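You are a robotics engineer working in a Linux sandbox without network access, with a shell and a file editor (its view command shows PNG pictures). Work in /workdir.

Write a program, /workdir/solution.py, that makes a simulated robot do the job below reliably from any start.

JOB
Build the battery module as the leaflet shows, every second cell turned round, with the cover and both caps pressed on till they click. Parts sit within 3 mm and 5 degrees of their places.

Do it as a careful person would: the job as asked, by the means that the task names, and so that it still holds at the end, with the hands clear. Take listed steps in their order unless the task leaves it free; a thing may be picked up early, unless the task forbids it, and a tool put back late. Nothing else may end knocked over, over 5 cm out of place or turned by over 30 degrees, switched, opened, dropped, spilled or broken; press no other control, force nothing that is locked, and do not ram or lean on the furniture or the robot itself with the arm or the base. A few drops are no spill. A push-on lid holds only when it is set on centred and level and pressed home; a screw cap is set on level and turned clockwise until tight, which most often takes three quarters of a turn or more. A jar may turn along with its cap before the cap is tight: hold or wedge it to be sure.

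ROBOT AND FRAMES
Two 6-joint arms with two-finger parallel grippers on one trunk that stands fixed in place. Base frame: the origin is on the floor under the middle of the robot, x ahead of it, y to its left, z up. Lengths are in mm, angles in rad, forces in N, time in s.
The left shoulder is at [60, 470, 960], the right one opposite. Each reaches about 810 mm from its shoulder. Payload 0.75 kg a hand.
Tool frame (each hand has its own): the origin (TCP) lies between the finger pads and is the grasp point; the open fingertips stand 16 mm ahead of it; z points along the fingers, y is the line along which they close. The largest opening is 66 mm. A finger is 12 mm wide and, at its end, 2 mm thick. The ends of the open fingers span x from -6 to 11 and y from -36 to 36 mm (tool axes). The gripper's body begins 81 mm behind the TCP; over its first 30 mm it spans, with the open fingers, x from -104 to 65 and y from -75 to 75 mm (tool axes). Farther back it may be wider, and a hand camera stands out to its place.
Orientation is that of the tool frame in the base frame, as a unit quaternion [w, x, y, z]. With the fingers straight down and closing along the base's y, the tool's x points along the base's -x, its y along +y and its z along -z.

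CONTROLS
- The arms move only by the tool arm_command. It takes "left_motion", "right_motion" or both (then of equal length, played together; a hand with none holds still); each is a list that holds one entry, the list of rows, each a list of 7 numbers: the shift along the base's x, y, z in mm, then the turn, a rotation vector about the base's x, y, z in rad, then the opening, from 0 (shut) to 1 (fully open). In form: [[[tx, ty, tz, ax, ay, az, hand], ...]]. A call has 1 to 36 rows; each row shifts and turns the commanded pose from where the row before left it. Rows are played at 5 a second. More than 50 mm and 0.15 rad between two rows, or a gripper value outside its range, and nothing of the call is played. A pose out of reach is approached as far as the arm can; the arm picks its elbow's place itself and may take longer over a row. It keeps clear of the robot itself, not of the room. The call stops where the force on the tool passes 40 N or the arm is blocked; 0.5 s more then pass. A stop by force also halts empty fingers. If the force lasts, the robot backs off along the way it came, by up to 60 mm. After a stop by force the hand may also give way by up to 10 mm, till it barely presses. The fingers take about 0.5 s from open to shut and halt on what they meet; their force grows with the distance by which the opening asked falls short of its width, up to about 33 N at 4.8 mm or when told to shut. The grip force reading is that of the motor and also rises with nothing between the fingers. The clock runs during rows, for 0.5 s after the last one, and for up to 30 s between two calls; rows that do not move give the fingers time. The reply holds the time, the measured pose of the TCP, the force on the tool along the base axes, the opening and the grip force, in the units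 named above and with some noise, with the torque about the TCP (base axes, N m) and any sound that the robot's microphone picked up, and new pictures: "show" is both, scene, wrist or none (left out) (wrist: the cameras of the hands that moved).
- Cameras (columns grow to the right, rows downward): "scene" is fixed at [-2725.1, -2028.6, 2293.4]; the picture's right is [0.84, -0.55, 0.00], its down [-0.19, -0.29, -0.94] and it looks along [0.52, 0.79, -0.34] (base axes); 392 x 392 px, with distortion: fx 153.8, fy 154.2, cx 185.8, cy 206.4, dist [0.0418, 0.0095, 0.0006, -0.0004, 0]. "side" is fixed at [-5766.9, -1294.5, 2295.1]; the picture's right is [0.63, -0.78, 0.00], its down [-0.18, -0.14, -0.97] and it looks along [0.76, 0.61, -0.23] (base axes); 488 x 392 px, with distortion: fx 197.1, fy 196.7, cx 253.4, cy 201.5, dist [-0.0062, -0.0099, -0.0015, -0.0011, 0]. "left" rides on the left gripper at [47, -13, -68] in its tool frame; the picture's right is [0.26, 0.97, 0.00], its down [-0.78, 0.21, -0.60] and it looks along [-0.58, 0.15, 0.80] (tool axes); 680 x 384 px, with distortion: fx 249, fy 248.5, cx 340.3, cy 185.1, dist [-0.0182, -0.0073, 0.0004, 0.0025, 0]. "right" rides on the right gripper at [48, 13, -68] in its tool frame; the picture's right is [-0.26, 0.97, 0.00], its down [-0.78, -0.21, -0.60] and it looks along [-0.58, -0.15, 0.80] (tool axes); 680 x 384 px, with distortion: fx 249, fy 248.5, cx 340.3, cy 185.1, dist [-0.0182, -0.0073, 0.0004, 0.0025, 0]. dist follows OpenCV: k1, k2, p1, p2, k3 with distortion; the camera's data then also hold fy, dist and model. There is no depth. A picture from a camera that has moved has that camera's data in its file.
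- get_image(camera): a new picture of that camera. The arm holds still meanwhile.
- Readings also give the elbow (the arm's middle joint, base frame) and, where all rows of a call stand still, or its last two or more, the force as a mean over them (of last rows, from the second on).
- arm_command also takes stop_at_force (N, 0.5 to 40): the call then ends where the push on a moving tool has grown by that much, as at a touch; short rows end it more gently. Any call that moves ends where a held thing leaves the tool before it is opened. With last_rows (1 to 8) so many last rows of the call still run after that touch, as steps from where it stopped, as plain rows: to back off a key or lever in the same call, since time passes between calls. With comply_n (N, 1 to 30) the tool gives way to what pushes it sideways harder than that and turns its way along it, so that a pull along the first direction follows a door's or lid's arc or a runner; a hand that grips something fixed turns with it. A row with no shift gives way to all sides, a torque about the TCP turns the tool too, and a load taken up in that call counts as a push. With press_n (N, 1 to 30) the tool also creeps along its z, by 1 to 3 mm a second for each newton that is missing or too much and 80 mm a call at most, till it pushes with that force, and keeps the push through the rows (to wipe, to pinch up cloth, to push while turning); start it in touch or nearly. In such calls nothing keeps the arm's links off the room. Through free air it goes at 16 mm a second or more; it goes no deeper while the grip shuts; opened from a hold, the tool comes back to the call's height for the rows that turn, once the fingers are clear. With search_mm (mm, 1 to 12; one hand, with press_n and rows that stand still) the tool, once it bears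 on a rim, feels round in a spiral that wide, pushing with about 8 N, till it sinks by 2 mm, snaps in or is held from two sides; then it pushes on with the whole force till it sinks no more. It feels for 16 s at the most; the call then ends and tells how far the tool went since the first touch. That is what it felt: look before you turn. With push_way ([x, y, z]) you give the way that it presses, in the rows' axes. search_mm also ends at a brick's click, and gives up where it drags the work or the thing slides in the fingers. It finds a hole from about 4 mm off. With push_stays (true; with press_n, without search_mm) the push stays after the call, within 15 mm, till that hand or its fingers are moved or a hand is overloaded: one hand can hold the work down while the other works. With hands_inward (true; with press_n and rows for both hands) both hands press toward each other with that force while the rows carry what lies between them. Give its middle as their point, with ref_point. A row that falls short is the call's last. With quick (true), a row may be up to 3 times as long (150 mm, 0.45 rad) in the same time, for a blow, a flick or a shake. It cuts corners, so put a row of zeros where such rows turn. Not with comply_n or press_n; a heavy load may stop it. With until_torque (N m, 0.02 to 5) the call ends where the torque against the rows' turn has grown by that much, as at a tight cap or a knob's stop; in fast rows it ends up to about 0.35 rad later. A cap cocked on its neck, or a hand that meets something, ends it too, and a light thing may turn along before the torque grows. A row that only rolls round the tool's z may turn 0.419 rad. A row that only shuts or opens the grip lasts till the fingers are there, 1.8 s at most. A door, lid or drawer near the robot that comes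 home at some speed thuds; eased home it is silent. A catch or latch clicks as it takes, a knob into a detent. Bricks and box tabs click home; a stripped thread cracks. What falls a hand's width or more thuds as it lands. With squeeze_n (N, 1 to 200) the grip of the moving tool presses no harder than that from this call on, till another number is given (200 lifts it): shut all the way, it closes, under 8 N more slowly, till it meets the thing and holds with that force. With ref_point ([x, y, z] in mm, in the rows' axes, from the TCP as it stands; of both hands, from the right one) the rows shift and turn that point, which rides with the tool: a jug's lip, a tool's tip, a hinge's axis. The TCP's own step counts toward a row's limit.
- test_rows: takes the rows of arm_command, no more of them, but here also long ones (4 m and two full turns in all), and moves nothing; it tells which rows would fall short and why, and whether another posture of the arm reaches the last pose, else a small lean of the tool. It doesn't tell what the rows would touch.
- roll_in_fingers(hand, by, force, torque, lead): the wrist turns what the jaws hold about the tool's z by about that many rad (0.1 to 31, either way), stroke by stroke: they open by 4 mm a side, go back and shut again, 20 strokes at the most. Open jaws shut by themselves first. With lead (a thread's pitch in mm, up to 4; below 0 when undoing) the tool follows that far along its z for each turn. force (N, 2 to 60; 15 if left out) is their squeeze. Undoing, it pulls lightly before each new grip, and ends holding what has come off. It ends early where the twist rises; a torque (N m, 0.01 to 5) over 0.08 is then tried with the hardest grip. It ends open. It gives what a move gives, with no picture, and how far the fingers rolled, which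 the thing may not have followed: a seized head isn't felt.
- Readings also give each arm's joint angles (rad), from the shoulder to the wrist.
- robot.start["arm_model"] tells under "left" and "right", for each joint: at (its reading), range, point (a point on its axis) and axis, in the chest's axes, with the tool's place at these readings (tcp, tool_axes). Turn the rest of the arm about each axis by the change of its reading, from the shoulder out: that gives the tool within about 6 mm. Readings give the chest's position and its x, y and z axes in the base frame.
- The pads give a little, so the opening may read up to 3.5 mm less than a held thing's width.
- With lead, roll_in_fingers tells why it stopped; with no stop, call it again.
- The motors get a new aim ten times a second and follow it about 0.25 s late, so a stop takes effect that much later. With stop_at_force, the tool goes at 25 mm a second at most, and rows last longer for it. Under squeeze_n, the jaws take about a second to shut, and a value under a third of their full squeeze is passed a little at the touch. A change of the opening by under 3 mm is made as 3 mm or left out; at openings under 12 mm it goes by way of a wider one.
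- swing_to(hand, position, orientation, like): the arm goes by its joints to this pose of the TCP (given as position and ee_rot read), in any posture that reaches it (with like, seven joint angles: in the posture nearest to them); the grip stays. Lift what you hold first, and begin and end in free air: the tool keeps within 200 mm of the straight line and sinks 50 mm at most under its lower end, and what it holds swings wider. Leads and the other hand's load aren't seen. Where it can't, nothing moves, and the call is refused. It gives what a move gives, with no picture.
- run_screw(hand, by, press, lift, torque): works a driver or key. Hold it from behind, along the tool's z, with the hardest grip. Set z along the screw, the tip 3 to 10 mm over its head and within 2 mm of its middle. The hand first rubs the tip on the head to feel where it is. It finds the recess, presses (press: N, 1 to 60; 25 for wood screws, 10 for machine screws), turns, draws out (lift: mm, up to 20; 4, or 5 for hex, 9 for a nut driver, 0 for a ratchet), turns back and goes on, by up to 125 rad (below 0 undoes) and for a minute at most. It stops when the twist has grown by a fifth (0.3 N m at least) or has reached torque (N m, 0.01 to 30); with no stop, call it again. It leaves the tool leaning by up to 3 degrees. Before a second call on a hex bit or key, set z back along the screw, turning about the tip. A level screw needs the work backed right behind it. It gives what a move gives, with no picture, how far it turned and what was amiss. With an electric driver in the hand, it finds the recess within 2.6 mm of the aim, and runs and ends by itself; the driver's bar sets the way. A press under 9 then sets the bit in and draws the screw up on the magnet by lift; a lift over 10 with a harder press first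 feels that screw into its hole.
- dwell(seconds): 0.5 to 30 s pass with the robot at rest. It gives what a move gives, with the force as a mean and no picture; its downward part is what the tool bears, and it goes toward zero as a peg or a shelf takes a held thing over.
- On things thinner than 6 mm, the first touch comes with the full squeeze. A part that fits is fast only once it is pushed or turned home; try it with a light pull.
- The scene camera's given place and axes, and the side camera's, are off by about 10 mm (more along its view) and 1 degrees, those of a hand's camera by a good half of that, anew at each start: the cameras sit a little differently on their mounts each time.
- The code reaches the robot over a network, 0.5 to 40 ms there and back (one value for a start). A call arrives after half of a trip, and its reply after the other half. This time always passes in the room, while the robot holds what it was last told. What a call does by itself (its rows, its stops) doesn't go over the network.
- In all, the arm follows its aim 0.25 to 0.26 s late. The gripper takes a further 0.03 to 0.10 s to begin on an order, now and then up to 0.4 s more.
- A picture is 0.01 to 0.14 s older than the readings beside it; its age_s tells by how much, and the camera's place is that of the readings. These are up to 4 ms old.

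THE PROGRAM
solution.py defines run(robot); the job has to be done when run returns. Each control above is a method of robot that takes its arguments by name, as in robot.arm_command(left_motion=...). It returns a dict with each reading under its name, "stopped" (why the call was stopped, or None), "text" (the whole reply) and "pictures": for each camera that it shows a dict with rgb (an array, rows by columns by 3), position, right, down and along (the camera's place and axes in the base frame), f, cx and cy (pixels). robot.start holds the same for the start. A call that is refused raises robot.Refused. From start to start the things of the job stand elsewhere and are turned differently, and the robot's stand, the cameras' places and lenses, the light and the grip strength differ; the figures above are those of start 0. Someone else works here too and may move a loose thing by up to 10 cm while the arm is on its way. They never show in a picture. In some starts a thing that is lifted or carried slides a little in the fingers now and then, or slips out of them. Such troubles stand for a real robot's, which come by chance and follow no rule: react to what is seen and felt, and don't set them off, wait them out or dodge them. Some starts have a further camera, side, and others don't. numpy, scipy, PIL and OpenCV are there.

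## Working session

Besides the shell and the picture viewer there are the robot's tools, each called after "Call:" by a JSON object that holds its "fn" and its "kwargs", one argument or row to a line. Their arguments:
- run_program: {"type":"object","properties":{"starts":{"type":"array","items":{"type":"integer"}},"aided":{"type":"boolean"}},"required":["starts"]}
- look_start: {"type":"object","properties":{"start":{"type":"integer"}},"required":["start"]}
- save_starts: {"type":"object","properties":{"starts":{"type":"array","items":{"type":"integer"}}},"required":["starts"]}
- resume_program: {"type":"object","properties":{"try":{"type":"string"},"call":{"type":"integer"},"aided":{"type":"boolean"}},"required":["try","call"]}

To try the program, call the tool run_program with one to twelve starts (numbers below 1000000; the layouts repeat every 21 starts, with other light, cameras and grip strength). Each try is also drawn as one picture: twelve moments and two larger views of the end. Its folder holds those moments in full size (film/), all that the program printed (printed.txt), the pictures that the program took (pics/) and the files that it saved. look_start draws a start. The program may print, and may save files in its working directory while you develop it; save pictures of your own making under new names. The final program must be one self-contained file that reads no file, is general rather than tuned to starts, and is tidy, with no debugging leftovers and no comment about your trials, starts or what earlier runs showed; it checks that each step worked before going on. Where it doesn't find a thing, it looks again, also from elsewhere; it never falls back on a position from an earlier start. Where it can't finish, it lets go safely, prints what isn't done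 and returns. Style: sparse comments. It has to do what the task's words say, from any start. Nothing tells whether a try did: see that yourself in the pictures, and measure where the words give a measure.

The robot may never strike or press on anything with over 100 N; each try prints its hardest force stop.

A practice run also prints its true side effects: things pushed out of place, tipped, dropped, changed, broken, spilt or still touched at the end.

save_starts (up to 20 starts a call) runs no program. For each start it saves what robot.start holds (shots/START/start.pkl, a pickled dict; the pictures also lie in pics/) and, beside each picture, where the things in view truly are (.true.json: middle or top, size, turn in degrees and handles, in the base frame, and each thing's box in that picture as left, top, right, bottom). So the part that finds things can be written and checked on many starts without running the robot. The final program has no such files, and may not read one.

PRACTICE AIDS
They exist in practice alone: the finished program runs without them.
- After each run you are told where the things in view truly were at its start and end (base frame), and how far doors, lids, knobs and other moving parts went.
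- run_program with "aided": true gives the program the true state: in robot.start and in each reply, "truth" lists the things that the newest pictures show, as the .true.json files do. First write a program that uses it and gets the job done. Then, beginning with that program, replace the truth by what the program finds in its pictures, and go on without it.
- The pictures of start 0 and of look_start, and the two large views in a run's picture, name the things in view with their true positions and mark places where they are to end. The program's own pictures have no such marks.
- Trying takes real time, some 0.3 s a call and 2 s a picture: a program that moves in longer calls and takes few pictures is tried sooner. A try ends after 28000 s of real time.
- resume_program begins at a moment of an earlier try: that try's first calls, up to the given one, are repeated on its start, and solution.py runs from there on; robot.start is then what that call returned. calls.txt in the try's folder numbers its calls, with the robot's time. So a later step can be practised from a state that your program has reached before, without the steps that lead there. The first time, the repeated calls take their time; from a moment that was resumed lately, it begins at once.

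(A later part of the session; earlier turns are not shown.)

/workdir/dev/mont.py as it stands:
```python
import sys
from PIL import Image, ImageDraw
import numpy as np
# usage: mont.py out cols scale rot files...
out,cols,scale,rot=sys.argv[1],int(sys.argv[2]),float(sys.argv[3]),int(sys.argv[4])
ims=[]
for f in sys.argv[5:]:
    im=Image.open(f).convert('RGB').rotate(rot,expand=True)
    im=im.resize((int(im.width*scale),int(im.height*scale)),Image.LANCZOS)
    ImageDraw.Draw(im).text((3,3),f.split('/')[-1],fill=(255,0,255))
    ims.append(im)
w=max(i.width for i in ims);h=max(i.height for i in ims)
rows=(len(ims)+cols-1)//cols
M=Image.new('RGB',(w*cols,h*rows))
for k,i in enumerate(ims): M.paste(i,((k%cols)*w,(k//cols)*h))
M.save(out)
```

Call:
{"fn": "run_program", "kwargs": {
  "starts": [3053,3054,3055,3056,3057,3059,3061,3063]
}}

```text
start 3053: the program ran to its end; ended at 1302 s after 452 calls; force stops 0; side effects: none; picture: runs/064_start3053/film.png
truly, at the start (base frame, mm): slim prismatic cell middle [412.0, -11.0, 795.0], turned -15.0 degrees; slim prismatic cell middle [575.0, 108.0, 795.0], turned 70.0 degrees; slim prismatic cell middle [629.0, 236.0, 795.0], turned -98.0 degrees; slim prismatic cell middle [627.0, 345.0, 795.0], turned -74.0 degrees; cell separator middle [570.0, -245.0, 792.0], turned -96.0 degrees; push-on link middle [322.0, -140.0, 748.0], turned -84.0 degrees; cell separator middle [564.0, -305.0, 792.0], turned -96.0 degrees; push-on link middle [534.0, -512.0, 748.0], turned -28.0 degrees; cell separator middle [557.0, -365.0, 792.0], turned -96.0 degrees; push-on link middle [378.0, -391.0, 748.0], turned -12.0 degrees; module cover middle [709.0, -492.0, 765.0], turned 171.0 degrees; black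 terminal cap middle [440.0, 466.0, 751.0], turned 141.0 degrees; red terminal cap middle [401.0, 245.0, 751.0], turned 134.0 degrees; module case middle [505.0, -50.0, 798.0], turned -90.0 degrees; separator stand middle [564.0, -305.0, 755.0], turned -96.0 degrees
truly, at the end (base frame, mm): slim prismatic cell middle [505.0, -66.0, 808.0], turned -90.0 degrees; slim prismatic cell middle [504.0, -99.0, 808.0], turned 90.0 degrees; slim prismatic cell middle [504.0, -33.0, 808.0], turned 90.0 degrees; slim prismatic cell middle [504.0, 0.0, 808.0], turned -90.0 degrees; cell separator middle [504.0, -50.0, 819.0], turned -90.0 degrees; cell separator middle [503.0, -84.0, 819.0], turned -90.0 degrees; module cover middle [504.0, -50.0, 866.0], turned -90.0 degrees; black terminal cap middle [475.0, 0.0, 878.0], turned -39.0 degrees; red terminal cap middle [474.0, -99.0, 878.0], turned -19.0 degrees; separator stand middle [564.0, -305.0, 755.0], turned -96.0 degrees
The battery module is built.

start 3054: the program ran to its end; ended at 1377 s after 474 calls; force stops 0; side effects: none; picture: runs/064_start3054/film.png
truly, at the start (base frame, mm): slim prismatic cell middle [387.0, -185.0, 795.0], turned -148.0 degrees; slim prismatic cell middle [660.0, 72.0, 795.0], turned -156.0 degrees; slim prismatic cell middle [412.0, 144.0, 795.0], turned -114.0 degrees; slim prismatic cell middle [541.0, 115.0, 795.0], turned -76.0 degrees; cell separator middle [509.0, -339.0, 792.0], turned -66.0 degrees; push-on link middle [686.0, -457.0, 748.0], turned -176.0 degrees; cell separator middle [534.0, -394.0, 792.0], turned -66.0 degrees; push-on link middle [749.0, -333.0, 748.0], turned -86.0 degrees; cell separator middle [558.0, -449.0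, 792.0], turned -66.0 degrees; push-on link middle [668.0, -212.0, 748.0], turned -75.0 degrees; module cover middle [601.0, -647.0, 765.0], turned 105.0 degrees; black terminal cap middle [634.0, 217.0, 751.0], turned -141.0 degrees; red terminal cap middle [476.0, 381.0, 751.0], turned -167.0 degrees; module case middle [555.0, -150.0, 798.0], turned -90.0 degrees; separator stand middle [534.0, -394.0, 755.0], turned -66.0 degrees
truly, at the end (base frame, mm): slim prismatic cell middle [554.0, -100.0, 808.0], turned -90.0 degrees; slim prismatic cell middle [555.0, -134.0, 808.0], turned 90.0 degrees; cell separator middle [555.0, -117.0, 819.0], turned -90.0 degrees; module cover middle [554.0, -150.0, 866.0], turned -90.0 degrees; red terminal cap middle [524.0, -200.0, 878.0], turned -75.0 degrees; separator stand middle [534.0, -395.0, 755.0], turned -66.0 degrees
The battery module is built.

start 3055: the program ran to its end; ended at 1732 s after 568 calls; force stops 1, the hardest at 40 N; side effects: none; picture: runs/064_start3055/film.png
truly, at the start (base frame, mm): slim prismatic cell middle [501.0, 123.0, 795.0], turned -8.0 degrees; slim prismatic cell middle [621.0, 133.0, 795.0], turned -9.0 degrees; slim prismatic cell middle [625.0, 215.0, 795.0], turned -91.0 degrees; slim prismatic cell middle [465.0, 274.0, 795.0], turned 53.0 degrees; cell separator middle [533.0, -227.0, 792.0], turned -99.0 degrees; push-on link middle [502.0, -35.0, 748.0], turned 71.0 degrees; cell separator middle [524.0, -287.0, 792.0], turned -99.0 degrees; push-on link middle [656.0, -172.0, 748.0], turned -142.0 degrees; cell separator middle [514.0, -346.0, 792.0], turned -99.0 degrees; push-on link middle [545.0, -443.0, 748.0], turned 177.0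 degrees; module cover middle [754.0, -366.0, 765.0], turned 158.0 degrees; black terminal cap middle [520.0, 395.0, 751.0], turned 176.0 degrees; red terminal cap middle [478.0, 361.0, 751.0], turned -82.0 degrees; separator stand middle [524.0, -287.0, 755.0], turned -99.0 degrees; module case middle [605.0, -50.0, 798.0], turned -90.0 degrees
truly, at the end (base frame, mm): slim prismatic cell middle [604.0, -66.0, 808.0], turned -90.0 degrees; slim prismatic cell middle [604.0, -33.0, 808.0], turned 90.0 degrees; slim prismatic cell middle [604.0, 0.0, 808.0], turned -90.0 degrees; module cover middle [604.0, -50.0, 866.0], turned -90.0 degrees; black terminal cap middle [575.0, 0.0, 878.0], turned -155.0 degrees; red terminal cap middle [574.0, -99.0, 878.0], turned -172.0 degrees; separator stand middle [523.0, -287.0, 755.0], turned -100.0 degrees
The battery module is built.

start 3056: the program ran to its end; ended at 1346 s after 454 calls; force stops 0; side effects: none; picture: runs/064_start3056/film.png
truly, at the start (base frame, mm): slim prismatic cell middle [670.0, -125.0, 795.0], turned -44.0 degrees; slim prismatic cell middle [558.0, 8.0, 795.0], turned 10.0 degrees; slim prismatic cell middle [378.0, 0.0, 795.0], turned -117.0 degrees; slim prismatic cell middle [435.0, 233.0, 795.0], turned -170.0 degrees; cell separator middle [503.0, -372.0, 792.0], turned -57.0 degrees; push-on link middle [427.0, -234.0, 748.0], turned -54.0 degrees; cell separator middle [536.0, -422.0, 792.0], turned -57.0 degrees; push-on link middle [665.0, -476.0, 748.0], turned 97.0 degrees; cell separator middle [568.0, -473.0, 792.0], turned -57.0 degrees; push-on link middle [321.0, -322.0, 748.0], turned -71.0 degrees; module cover middle [754.0, -384.0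, 765.0], turned -95.0 degrees; black terminal cap middle [647.0, 375.0, 751.0], turned 82.0 degrees; red terminal cap middle [611.0, 314.0, 751.0], turned -46.0 degrees; module case middle [555.0, -150.0, 798.0], turned -90.0 degrees; separator stand middle [536.0, -422.0, 755.0], turned -57.0 degrees
truly, at the end (base frame, mm): slim prismatic cell middle [555.0, -134.0, 808.0], turned 90.0 degrees; slim prismatic cell middle [555.0, -101.0, 808.0], turned -90.0 degrees; cell separator middle [554.0, -119.0, 819.0], turned -90.0 degrees; module cover middle [555.0, -150.0, 866.0], turned -90.0 degrees; black terminal cap middle [525.0, -101.0, 878.0], turned 85.0 degrees; red terminal cap middle [525.0, -200.0, 878.0], turned -146.0 degrees; separator stand middle [536.0, -422.0, 755.0], turned -57.0 degrees
The battery module is built.

start 3057: the program ran to its end; ended at 1384 s after 440 calls; force stops 0; side effects: none; picture: runs/064_start3057/film.png
truly, at the start (base frame, mm): slim prismatic cell middle [637.0, -82.0, 795.0], turned 180.0 degrees; slim prismatic cell middle [438.0, 99.0, 795.0], turned -20.0 degrees; slim prismatic cell middle [583.0, 201.0, 795.0], turned 165.0 degrees; slim prismatic cell middle [493.0, 233.0, 795.0], turned -64.0 degrees; cell separator middle [400.0, -205.0, 792.0], turned -61.0 degrees; push-on link middle [607.0, -240.0, 748.0], turned -2.0 degrees; cell separator middle [430.0, -258.0, 792.0], turned -61.0 degrees; push-on link middle [378.0, -423.0, 748.0], turned 84.0 degrees; cell separator middle [459.0, -310.0, 792.0], turned -61.0 degrees; push-on link middle [512.0, -397.0, 748.0], turned 126.0 degrees; module cover middle [636.0, -379.0, 765.0], turned -69.0 degrees; black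 terminal cap middle [663.0, 305.0, 751.0], turned 122.0 degrees; red terminal cap middle [469.0, 303.0, 751.0], turned -21.0 degrees; module case middle [505.0, -50.0, 798.0], turned -90.0 degrees; separator stand middle [430.0, -258.0, 755.0], turned -61.0 degrees
truly, at the end (base frame, mm): slim prismatic cell middle [504.0, -33.0, 808.0], turned 90.0 degrees; slim prismatic cell middle [505.0, -67.0, 808.0], turned -90.0 degrees; slim prismatic cell middle [504.0, -100.0, 808.0], turned 90.0 degrees; slim prismatic cell middle [505.0, 0.0, 808.0], turned -90.0 degrees; cell separator middle [504.0, -51.0, 819.0], turned 90.0 degrees; cell separator middle [506.0, -82.0, 819.0], turned -90.0 degrees; module cover middle [505.0, -50.0, 866.0], turned -90.0 degrees; black terminal cap middle [474.0, 0.0, 878.0], turned 91.0 degrees; red terminal cap middle [475.0, -99.0, 878.0], turned -170.0 degrees; separator stand middle [430.0, -258.0, 755.0], turned -61.0 degrees
The battery module is built.

start 3059: the program ran to its end; ended at 1231 s after 459 calls; force stops 0; side effects: none; picture: runs/064_start3059/film.png
truly, at the start (base frame, mm): slim prismatic cell middle [385.0, -376.0, 795.0], turned 180.0 degrees; slim prismatic cell middle [494.0, -78.0, 795.0], turned -61.0 degrees; slim prismatic cell middle [614.0, -24.0, 795.0], turned 128.0 degrees; slim prismatic cell middle [326.0, 152.0, 795.0], turned -27.0 degrees; cell separator middle [563.0, -433.0, 792.0], turned -110.0 degrees; push-on link middle [295.0, -413.0, 748.0], turned -38.0 degrees; cell separator middle [542.0, -489.0, 792.0], turned -110.0 degrees; push-on link middle [588.0, -669.0, 748.0], turned 95.0 degrees; cell separator middle [521.0, -546.0,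 792.0], turned -110.0 degrees; push-on link middle [670.0, -511.0, 748.0], turned 56.0 degrees; module cover middle [313.0, -664.0, 765.0], turned -169.0 degrees; black terminal cap middle [527.0, 280.0, 751.0], turned 159.0 degrees; red terminal cap middle [444.0, 294.0, 751.0], turned -159.0 degrees; module case middle [505.0, -250.0, 798.0], turned -90.0 degrees
truly, at the end (base frame, mm): slim prismatic cell middle [505.0, -201.0, 808.0], turned -90.0 degrees; slim prismatic cell middle [505.0, -267.0, 808.0], turned -90.0 degrees; module cover middle [505.0, -251.0, 866.0], turned -90.0 degrees; black terminal cap middle [475.0, -201.0, 878.0], turned 123.0 degrees; red terminal cap middle [475.0, -300.0, 878.0], turned -99.0 degrees; separator stand middle [542.0, -489.0, 755.0], turned -110.0 degrees; module case middle [505.0, -251.0, 798.0], turned -90.0 degrees
The battery module is built.

start 3061: the program ran to its end; ended at 1469 s after 463 calls; force stops 0; side effects: none; picture: runs/064_start3061/film.png
truly, at the start (base frame, mm): slim prismatic cell middle [440.0, -217.0, 795.0], turned 42.0 degrees; slim prismatic cell middle [689.0, 106.0, 795.0], turned -46.0 degrees; slim prismatic cell middle [460.0, 203.0, 795.0], turned 5.0 degrees; slim prismatic cell middle [510.0, 412.0, 795.0], turned -65.0 degrees; push-on link middle [414.0, -311.0, 748.0], turned -135.0 degrees; cell separator middle [582.0, -239.0, 792.0], turned -119.0 degrees; push-on link middle [504.0, -425.0, 748.0], turned -82.0 degrees; cell separator middle [553.0, -291.0, 792.0], turned -119.0 degrees; push-on link middle [553.0, -403.0, 748.0], turned 86.0 degrees; module cover middle [774.0, -341.0, 765.0], turned 160.0 degrees; black terminal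 cap middle [528.0, 288.0, 751.0], turned -136.0 degrees; module case middle [555.0, 0.0, 798.0], turned -90.0 degrees
truly, at the end (base frame, mm): slim prismatic cell middle [555.0, -17.0, 808.0], turned -90.0 degrees; slim prismatic cell middle [554.0, -50.0, 808.0], turned 90.0 degrees; slim prismatic cell middle [554.0, 16.0, 808.0], turned 90.0 degrees; slim prismatic cell middle [554.0, 49.0, 808.0], turned -90.0 degrees; cell separator middle [555.0, 0.0, 819.0], turned -90.0 degrees; cell separator middle [555.0, -33.0, 819.0], turned -90.0 degrees; module cover middle [554.0, 0.0, 866.0], turned -90.0 degrees; black terminal cap middle [524.0, 49.0, 878.0], turned 104.0 degrees; red terminal cap middle [525.0, -50.0, 878.0], turned -145.0 degrees
The battery module is built.

start 3063: the program ran to its end; ended at 1398 s after 452 calls; force stops 0; side effects: none; picture: runs/064_start3063/film.png
truly, at the start (base frame, mm): slim prismatic cell middle [618.0, 193.0, 795.0], turned 120.0 degrees; slim prismatic cell middle [449.0, 180.0, 795.0], turned -137.0 degrees; slim prismatic cell middle [720.0, 323.0, 795.0], turned -29.0 degrees; slim prismatic cell middle [509.0, 360.0, 795.0], turned -11.0 degrees; cell separator middle [487.0, -156.0, 792.0], turned -83.0 degrees; push-on link middle [398.0, -298.0, 748.0], turned 176.0 degrees; cell separator middle [494.0, -215.0, 792.0], turned -83.0 degrees; push-on link middle [609.0, -145.0, 748.0], turned 149.0 degrees; cell separator middle [502.0, -275.0, 792.0], turned -83.0 degrees; push-on link middle [349.0, -382.0, 748.0], turned 152.0 degrees; module cover middle [655.0, -313.0, 765.0], turned 94.0 degrees; black terminal cap middle [434.0, 530.0, 751.0], turned 168.0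 degrees; red terminal cap middle [555.0, 472.0, 751.0], turned -72.0 degrees; separator stand middle [494.0, -215.0, 755.0], turned -83.0 degrees; module case middle [555.0, 0.0, 798.0], turned -90.0 degrees
truly, at the end (base frame, mm): slim prismatic cell middle [554.0, 17.0, 808.0], turned 90.0 degrees; slim prismatic cell middle [554.0, -17.0, 808.0], turned -90.0 degrees; slim prismatic cell middle [554.0, -50.0, 808.0], turned 90.0 degrees; cell separator middle [555.0, 0.0, 819.0], turned -90.0 degrees; module cover middle [554.0, 0.0, 866.0], turned -90.0 degrees; black terminal cap middle [524.0, 50.0, 878.0], turned -131.0 degrees; red terminal cap middle [525.0, -49.0, 878.0], turned 138.0 degrees; separator stand middle [494.0, -216.0, 755.0], turned -83.0 degrees
The battery module is built.
```

```bash
cd /workdir; python3 /tmp/t_links2.py link /tmp/links.png runs/06[34]_start*; f=""; for r in 063_start3045 063_start3046 063_start3048 064_start3054; do f="$f $(ls runs/$r/pics/*.png | tail -3 | head -2)"; done; python3 dev/mont.py /tmp/caps.png 2 0.8 0 $f; cmp solution.py /tmp/final_063.py && echo same
```

```text
3046 none
3050 none
same
```

View /tmp/links.png

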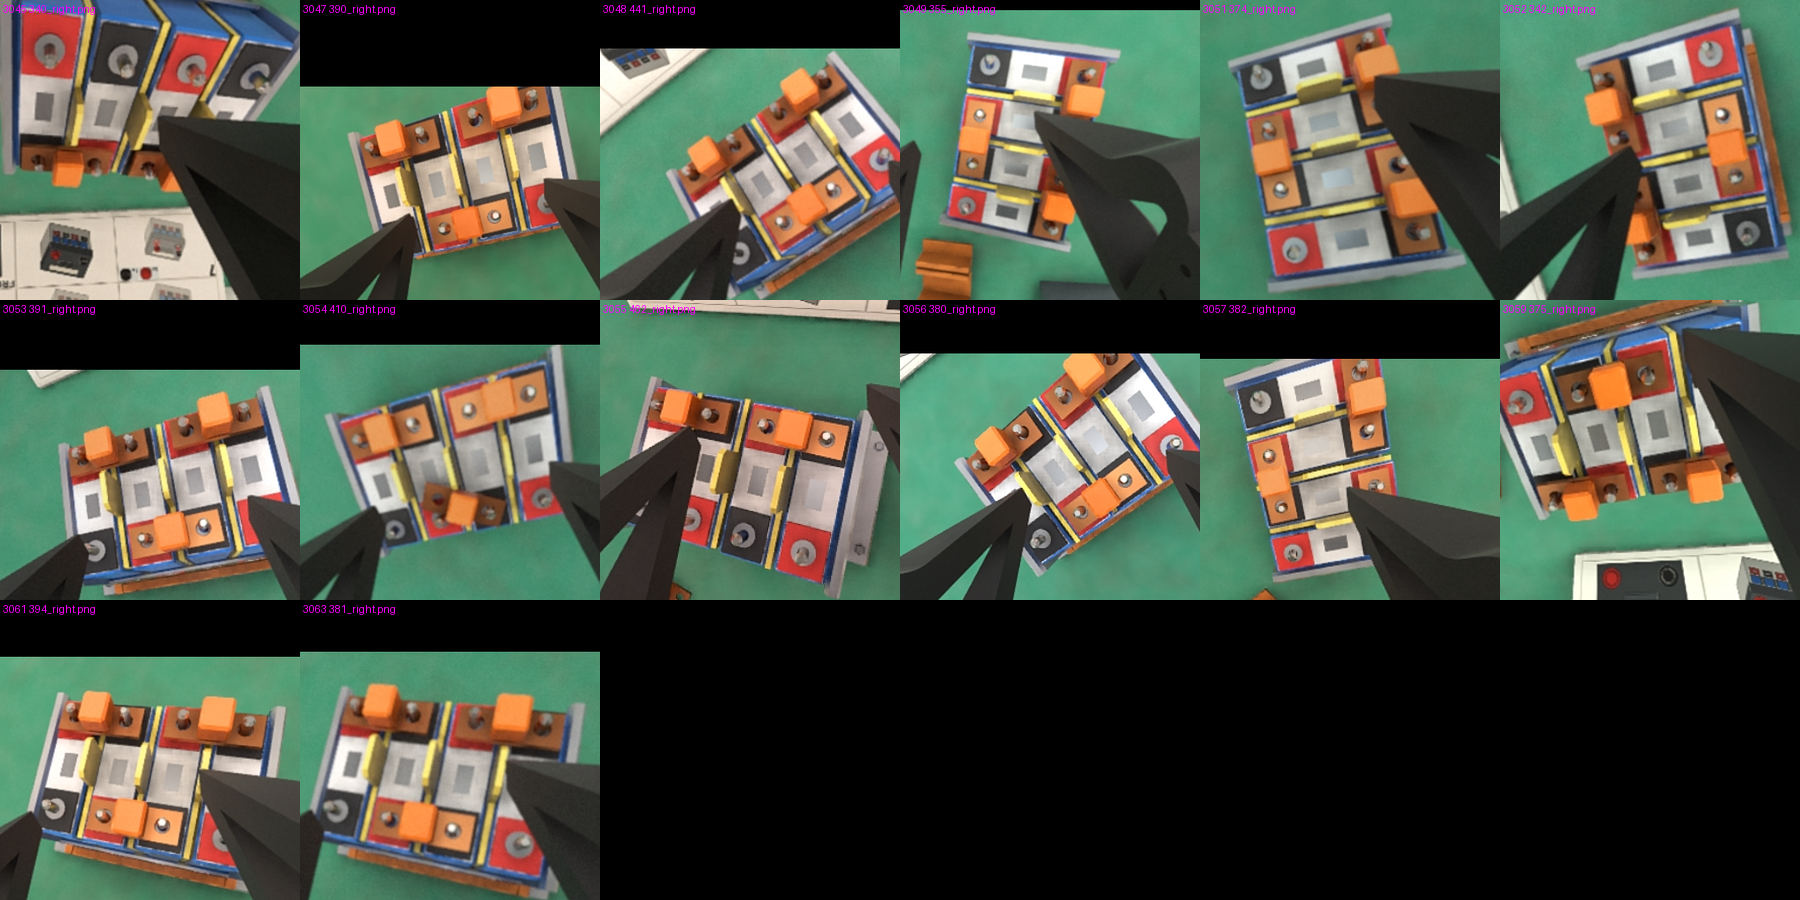

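View /tmp/caps.png

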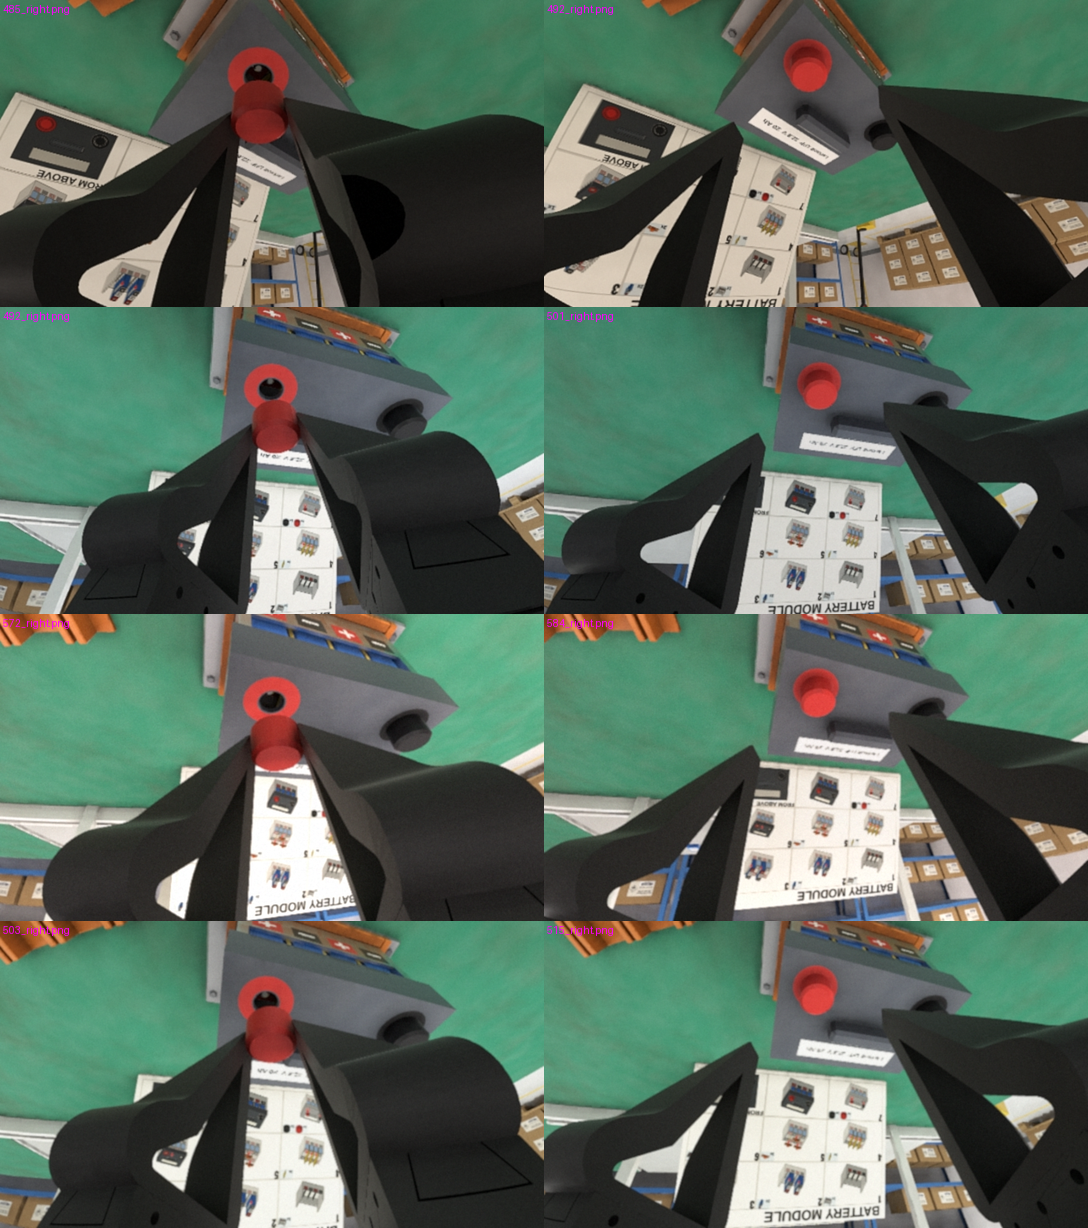

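```bash
cd /workdir; pick(){ ls runs/$1/pics/*_{right,left}.png | awk -F/ -v a=$2 -v b=$3 '{n=$NF+0} n>=a && n<=b {print n, $0}' | sort -n | cut -d' ' -f2; }; python3 dev/mont.py /tmp/a.png 3 0.8 0 $(pick 064_start3054 380 455 | head -15); python3 dev/mont.py /tmp/b.png 3 0.8 0 $(pick 064_start3055 482 545 | head -12); for r in 063_start3045 063_start3046 063_start3050; do echo $r $(pick $r 330 480 | xargs -n1 basename | sed 's/.png//; s/_right/r/; s/_left/l/'); done
```

```text
063_start3045 338r 340r 343r 349r 351r 358r 368r 371r 378r 382r 389r 394r 396r 406r 421r 427l 432l 434l 441l 455r 460l 465l 467l 476r
063_start3046 332r 341r 346r 351r 353r 360r 371r 374r 382r 385r 392r 397r 400r 412r 429r 433l 438l 440l 447l 465r 470l 476l 478l
063_start3050 332r 344r 347r 353r 355r 366r 370r 375r 378r 390r 404r 407r 412r 414r 421r 431r 434r 439r 440r 449r 459r 463r 469r 472r 480r
```

View /tmp/a.png

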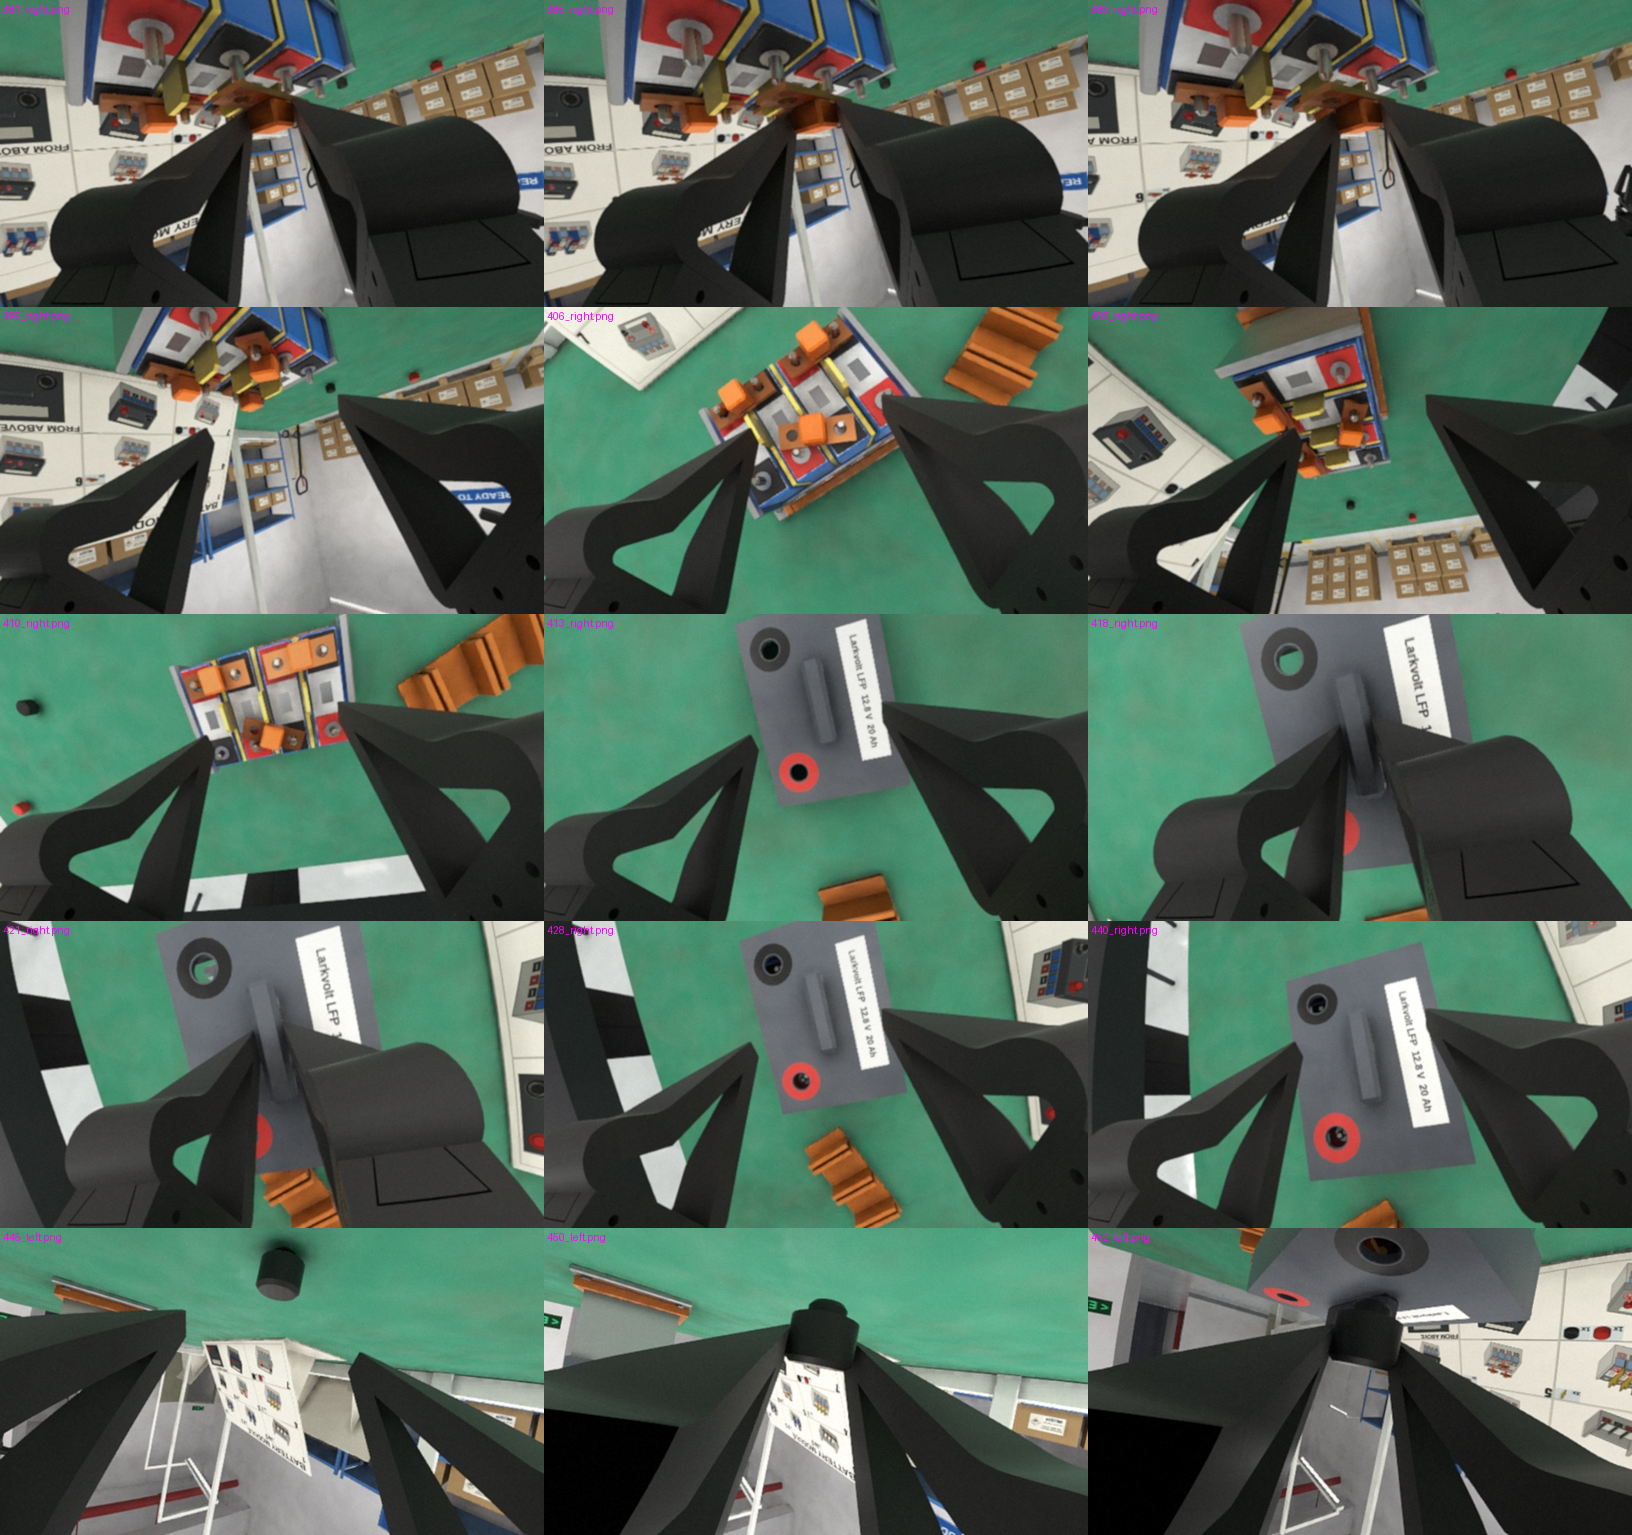

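View /tmp/b.png

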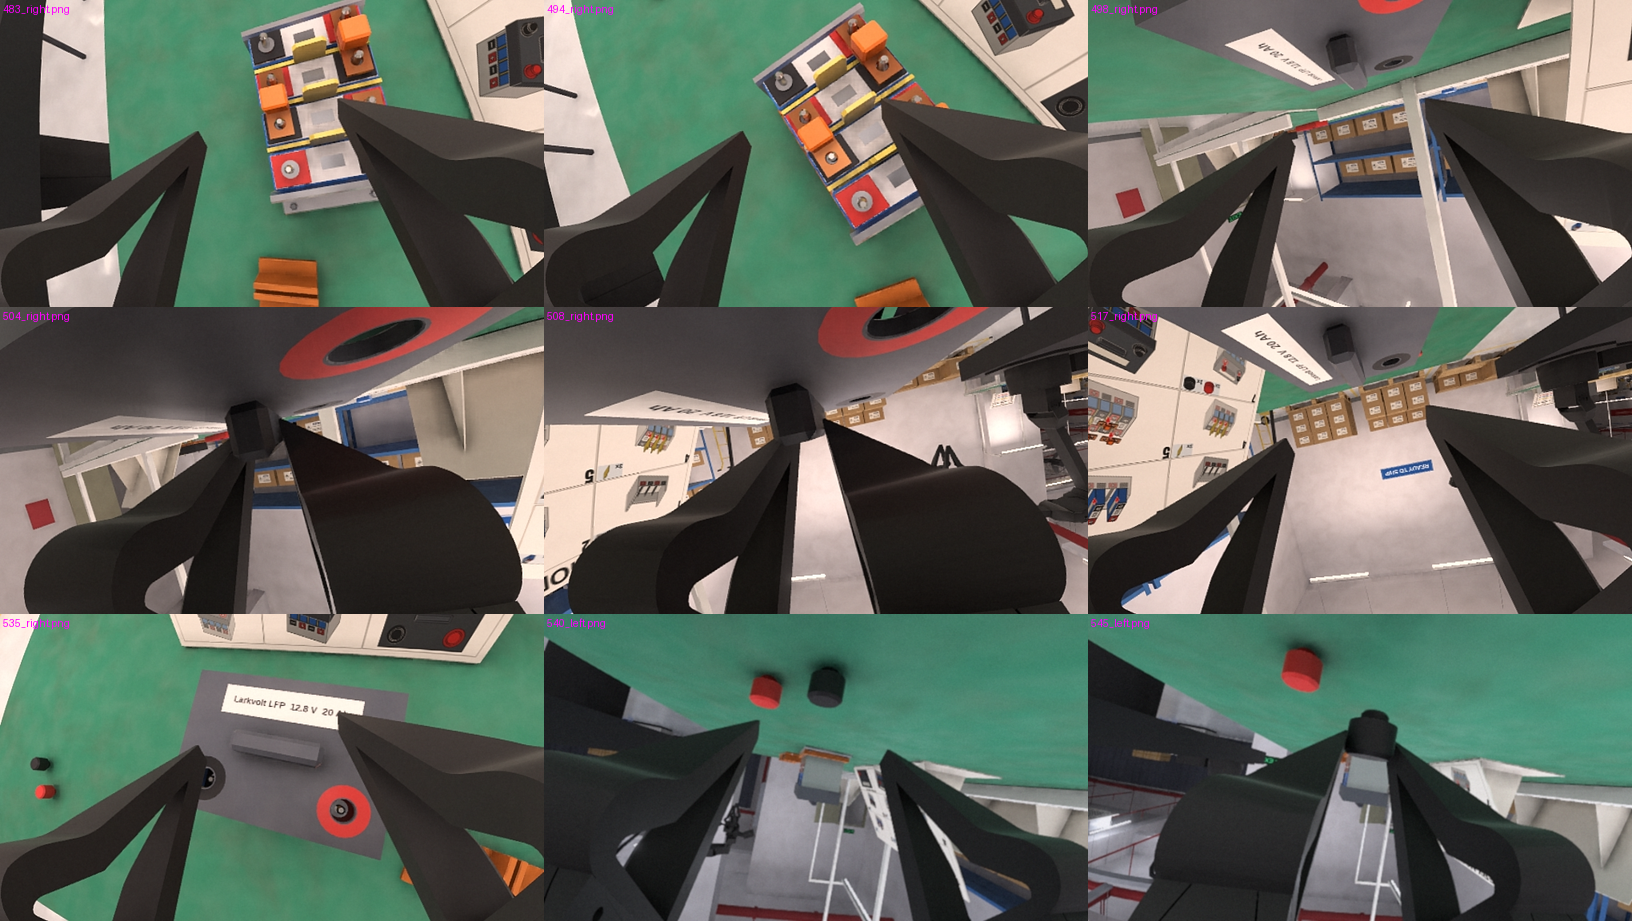

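```bash
cd /workdir; python3 dev/mont.py /tmp/a.png 3 0.8 0 runs/063_start3045/pics/{371,378,382,389}_right.png runs/063_start3046/pics/{371,374,382,385}_right.png runs/063_start3050/pics/{440,449,459,463}_right.png; grep -n "def expect" -A165 src/i_job.py | cut -d- -f2- | grep -v "# DBG" | cut -c1-170; grep -n "^class Step" -A62 src/*.py | cut -d- -f3-
```

```text
413:    def expect(self, step, pose):
        self.world.remove(step.thing)
        step.thing = None
        self.loosen()
        step.thing = self.world.add(Thing(step.kind, pose, IN_SEAT, loose=False))

    def pass_gate(self, arm, goal, gate):
        """Pecks at the likeliest spot that is left till the part sinks in, and tells where that was."""
        held, spots = arm.held, np.stack(np.mgrid[-4:4.1:0.5, -4:4.1:0.5], -1).reshape(-1, 2)
        height, play, size = gate.height, np.array([gate.x, gate.y]), held.shape.high - held.shape.low
        chance = 1 / (1 + norm(spots) ** 2 / 4) ** 2
        fits = np.exp(-(((spots[:, None] - spots) / play) ** 2).sum(2) / 1.5)
        middle = shifted(goal, height * UP) @ frame((0, gate.shift, 0), turn(0, gate.lean))
        for peck in range(PECKS):
            lean = 0.015 + 0.006 * peck * (arm.overload(arm.q, held.weight) > 0)
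            tolerance = np.r_[0.55 * play, 1.5, lean, lean, 0.8 * play.min() / size[:2].max() if held.shape.turns else 0.3]
            spot = frame(np.r_[spots[(fits @ chance).argmax()], 0])
            arc = arm.jacobian(arm.q, middle[:3, 3])[:3, 1]
            self.shift(arm, shifted(middle @ spot, 4 * arc / arc[2]) @ inv(held.pose), 8)
            held.touched = True
            if (np.abs(arm.error(middle, held.pose)[:3]) > (20, 20, 17)).any():
                raise Trouble(f"the {held.kind} is held up")
            arm.settle(shifted(middle @ spot, 3 * arc / arc[2]), held.pose, tolerance, 6)
            before = arm.error(middle, held.pose)
            arm.dip(before[2] + 7)
            after = arm.error(middle, held.pose)
            if gate.snug and after[2] > -gate.drop:
                arm.dip(14)
                after = arm.error(middle, held.pose)
            if after[2] < -gate.drop + 0.6 * peck * gate.snug or gate.snug and peck == 4:
                return goal @ spot
            chance *= 1 - 0.85 * fits[norm(spots - before[:2] + before[2] * arc[:2] @ middle[:2, :2] / arc[2]).argmin()]
            self.shift(arm, shifted(arm.tool(), (4 - after[2]) * UP), 4, look=not gate.snug)
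            if not gate.snug:
                self.check_grip(arm)
        raise Trouble(f"the {held.kind} does not go in")

    def insert(self, arm, step, plan):
        held, own, before = arm.held, inv(step.seat(self.world)) @ plan.goal, arm.held.pose
        self.check_grip(arm)
        if norm(log(inv(before) @ held.pose)[3:]) > 0.2:
            raise Trouble(f"the {held.kind} has turned in the fingers")
        self.see(arm)
        goal = step.seat(self.world) @ own
        for gate in step.gates:
            if plan.lift < gate.height < arm.error(goal, held.pose)[2] + gate.drop:
                goal = self.pass_gate(arm, goal, gate)
        if step.kind in CLICKING:
            goal = shifted(goal, max(arm.error(goal, held.pose)[2], 0) * UP)
        elif arm.error(goal, held.pose)[2] > plan.lift + 1:
            self.shift(arm, shifted(goal, plan.lift * UP) @ inv(held.pose), 6)
        self.release(arm, 3)
        self.expect(step, goal @ frame(R=inv(own)[:3, :3] @ turn(2, np.arctan2(own[1, 0], own[0, 0]))))
        T = arm.tool()
        self.shift(arm, shifted(T, 25 * UP))
        hover = self.hover(arm, T)
        if hover is not None:
            self.move(arm, hover)
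            arm.grip(OPEN, 3, look=True)
            self.see(arm)

    # ------------------------------------------------------------ pressing and checking

    def clicked(self):
        return any(arm.snaps for arm in self.arms)

    def press(self, step):
        """Presses straight down on a part's top, harder and harder, and tells whether it is heard or felt to be home."""
        if step.kind in CLICKING and self.clicked():
            return True
        seat = step.seat(self.world)
        goal = frame(np.r_[(seat if step.kind in SMALL else step.thing.pose)[:2, 3], seat[2, 3] + TOPS[step.kind]])
        proud = max(step.offset(self.world)[2], 0)
        for arm, T, tip in pokes(self.world, goal[:3, 3], [step.thing], self.active)[:8]:
            above = arm.joints(shifted(T, (proud + 20) * UP))
            if route(self.world, arm, arm.q, above, None, arm.width) is not None:
                break
        else:
            raise Trouble(f"no way to press the {step.kind}")
        self.travel(arm, above)
        arm.grip(0, 3)
        held = inv(T) @ goal
        self.shift(arm, shifted(T, (proud + 7) * UP), 8)
        arm.settle(shifted(goal, (proud + 6) * UP), held, (1.2, 1.2, 2.5, 0.04, 0.04, 0.1), 6)
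        for _ in range(3):
            height = arm.error(goal, held)[2]
            arm.dip(min(height + 4, 14))
            if height < 10:
                break
        q, touch = arm.q, arm.error(goal, held)
        for force in FORCES:
            pressed = arm.lean(q, tip, force)
            now = arm.error(goal, held)
            down = self.clicked() if step.kind in CLICKING else now[2] < 1.5 or force >= HARDEST[step.kind]
            if down or not pressed or norm((now - touch)[:2]) > 6:
                break
        arm.lean(q, tip, 0)
        home = self.clicked() if step.kind in CLICKING else abs(now[2]) < 2.3
        self.expect(step, shifted(seat, (not home) * max(now[2], 0) * UP))
        self.shift(arm, shifted(arm.tool(), 25 * UP))
        return home

    def inspect(self, step):
        """Looks at a part in the module, from several sides if need be, and tells whether it is in its place."""
        eyes = []
        while True:
            distance, angle, _ = step.offset(self.world)
            if step.thing.seen and not step.thing.stray and step.thing.favour >= 0 and distance < 2.7 and angle < 0.07:
                return True
            if len(eyes) == 3:
                return False
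            view = self.look_at(apply(step.thing.pose, TOPS[step.kind] * UP), (120, 160), eyes, [step.thing])
            eyes.append(view.pose[:3, 3] if view else np.zeros(3))

    def locate(self, step):
        """Searches round its seat for a part that is not as expected, and tells whether it was found."""
        thing, seat = step.thing, step.seat(self.world)
        view = self.look_at(apply(seat, TOPS[step.kind] * UP), (160, 200), self.eyes, [thing])
        if view is None:
            return False
        others, middle = self.world.scene(self.active, view, thing), frame(thing.shape.middle)
        starts = [shifted(seat, height * UP) @ middle @ frame(R=turn(axis, tilt)) @ inv(middle)
                  for height in (0, step.gates[-1].height) for axis, tilt in ((0, 0), (0, 0.3), (0, -0.3), (1, 0.3), (1, -0.3))]
        fits = [view.fit(thing.shape, inv(view.pose) @ start, ADRIFT, others, (24, 12, 6, 3, 3)) for start in starts]
        best = max(filter(None, fits), key=lambda fit: fit.match, default=None)
        if best is None or best.match < 0.72:
            return False
        self.expect(step, view.pose @ best.pose)
        return self.world.measure(self.active, view, step.thing)

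    def finish(self, step):
        """Sees a part home. One that will not go home is left to be picked up again."""
        found = False
        for attempt in range(4):
            felt = (attempt > 0 or step.kind in CLICKING + ("link",)) and self.press(step)
            shown = self.inspect(step)
            if step.kind == "cell" and step.thing.favour < -8:
                found = True
                break
            step.done = felt or shown and step.kind not in CLICKING
            if step.done:
                return
            found = self.locate(step)
            distance, angle, proud = step.offset(self.world)
            if found and (distance ** 2 - proud ** 2 > 3.5 ** 2 or angle > 0.15) or not found and attempt:
                break
        pose = step.thing.pose @ (HALF_TURN if step.thing.favour < -8 else frame())
        self.world.remove(step.thing)
        step.thing = None
        if found:
            self.world.add(Thing(step.kind, pose, IN_SEAT))
        self.lose(step.kind, pose)

    def recover(self, step):
        """Notes a setback, and where a part has left the fingers."""
        for arm in self.arms:
            held = arm.held
src/h_steps.py:17:class Step:
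    """A part's place in the case's frame, and how far above it the fingers may let go.

    A part that sits on others follows them where they are a little off.
    """

    def __init__(self, name, kind, x, y, z, yaw, lifts=(0,), leans=(0,), on=()):
        self.name, self.kind, self.pose, self.lifts, self.leans, self.on = name, kind, planar(x, y, z, yaw), lifts, leans, on
        self.gates, self.thing, self.done = GATES[kind], None, False

    def place(self, world):
        return world.all("case")[0].pose @ self.pose

    def seat(self, world):
        place, shift = self.place(world), np.zeros(3)
        for step in self.on:
            point = np.r_[self.pose[0, 3], step.pose[1, 3] if len(self.on) > 1 else self.pose[1, 3], self.pose[2, 3]]
            shift += apply(step.thing.pose @ inv(step.pose), point) - apply(place @ inv(self.pose), point)
        return shifted(place, np.clip(shift / max(len(self.on), 1), -2.5, 2.5) * (1, 1, 0))

    def goals(self, world):
        """The poses that would do, with a cost for those that lean."""
        turns = SHAPES[self.kind].turns or 12
        return [(self.seat(world) @ frame(R=turn(2, k * 2 * np.pi / turns) @ turn(0, a) @ turn(1, b)), 12 * (abs(a) + abs(b)))
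                for k in range(turns) for a in self.leans for b in self.leans]

    def offset(self, world):
        """How far the part is from its place, in mm and rad, and how far it stands proud of it."""
        T = inv(self.place(world)) @ self.thing.pose
        yaw, turns = np.arctan2(T[1, 0], T[0, 0]), self.thing.shape.turns
        T = T @ planar(0, 0, 0, (wrap(yaw * turns) / turns if turns else 0) - yaw)
        shift = apply(T, self.thing.shape.middle) - self.thing.shape.middle
        return norm(shift), norm(rotvec(T[:3, :3])), shift[2]


def leaflet_steps():
    slot = {k: (2.5 - k) * PITCH for k in (1, 2, 3, 4)}
    cells = {k: Step(f"cell {k}", "cell", 0, slot[k], FLOOR, 0 if k % 2 else np.pi, (0, 4, 8, 11, 14, 15.5)) for k in (1, 3, 2, 4)}
    cells[1].gates = cells[4].gates = GATES["cell by the wall"]
    separators = [Step(f"separator {k}", "separator", 0, (2 - k) * PITCH, RIB, 0, (0, 4, 8, 14, 20, 26)) for k in (1, 2, 3)]
    links = [Step(f"link {k}-{k + 1}", "link", POST if k % 2 else -POST, (2 - k) * PITCH, WASHER, np.pi / 2,
                  (0, 3, 5, 7), (0, -0.14, 0.14), (cells[k], cells[k + 1])) for k in (1, 3, 2)]
    cover = Step("cover", "cover", 0, 0, COVER, 0)
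    caps = [Step(kind, kind, -POST, slot[k], COVER + HOLE, 0, on=(cover,)) for kind, k in (("black cap", 1), ("red cap", 4))]
    return [*cells.values(), *separators, *links, cover, *caps]
```

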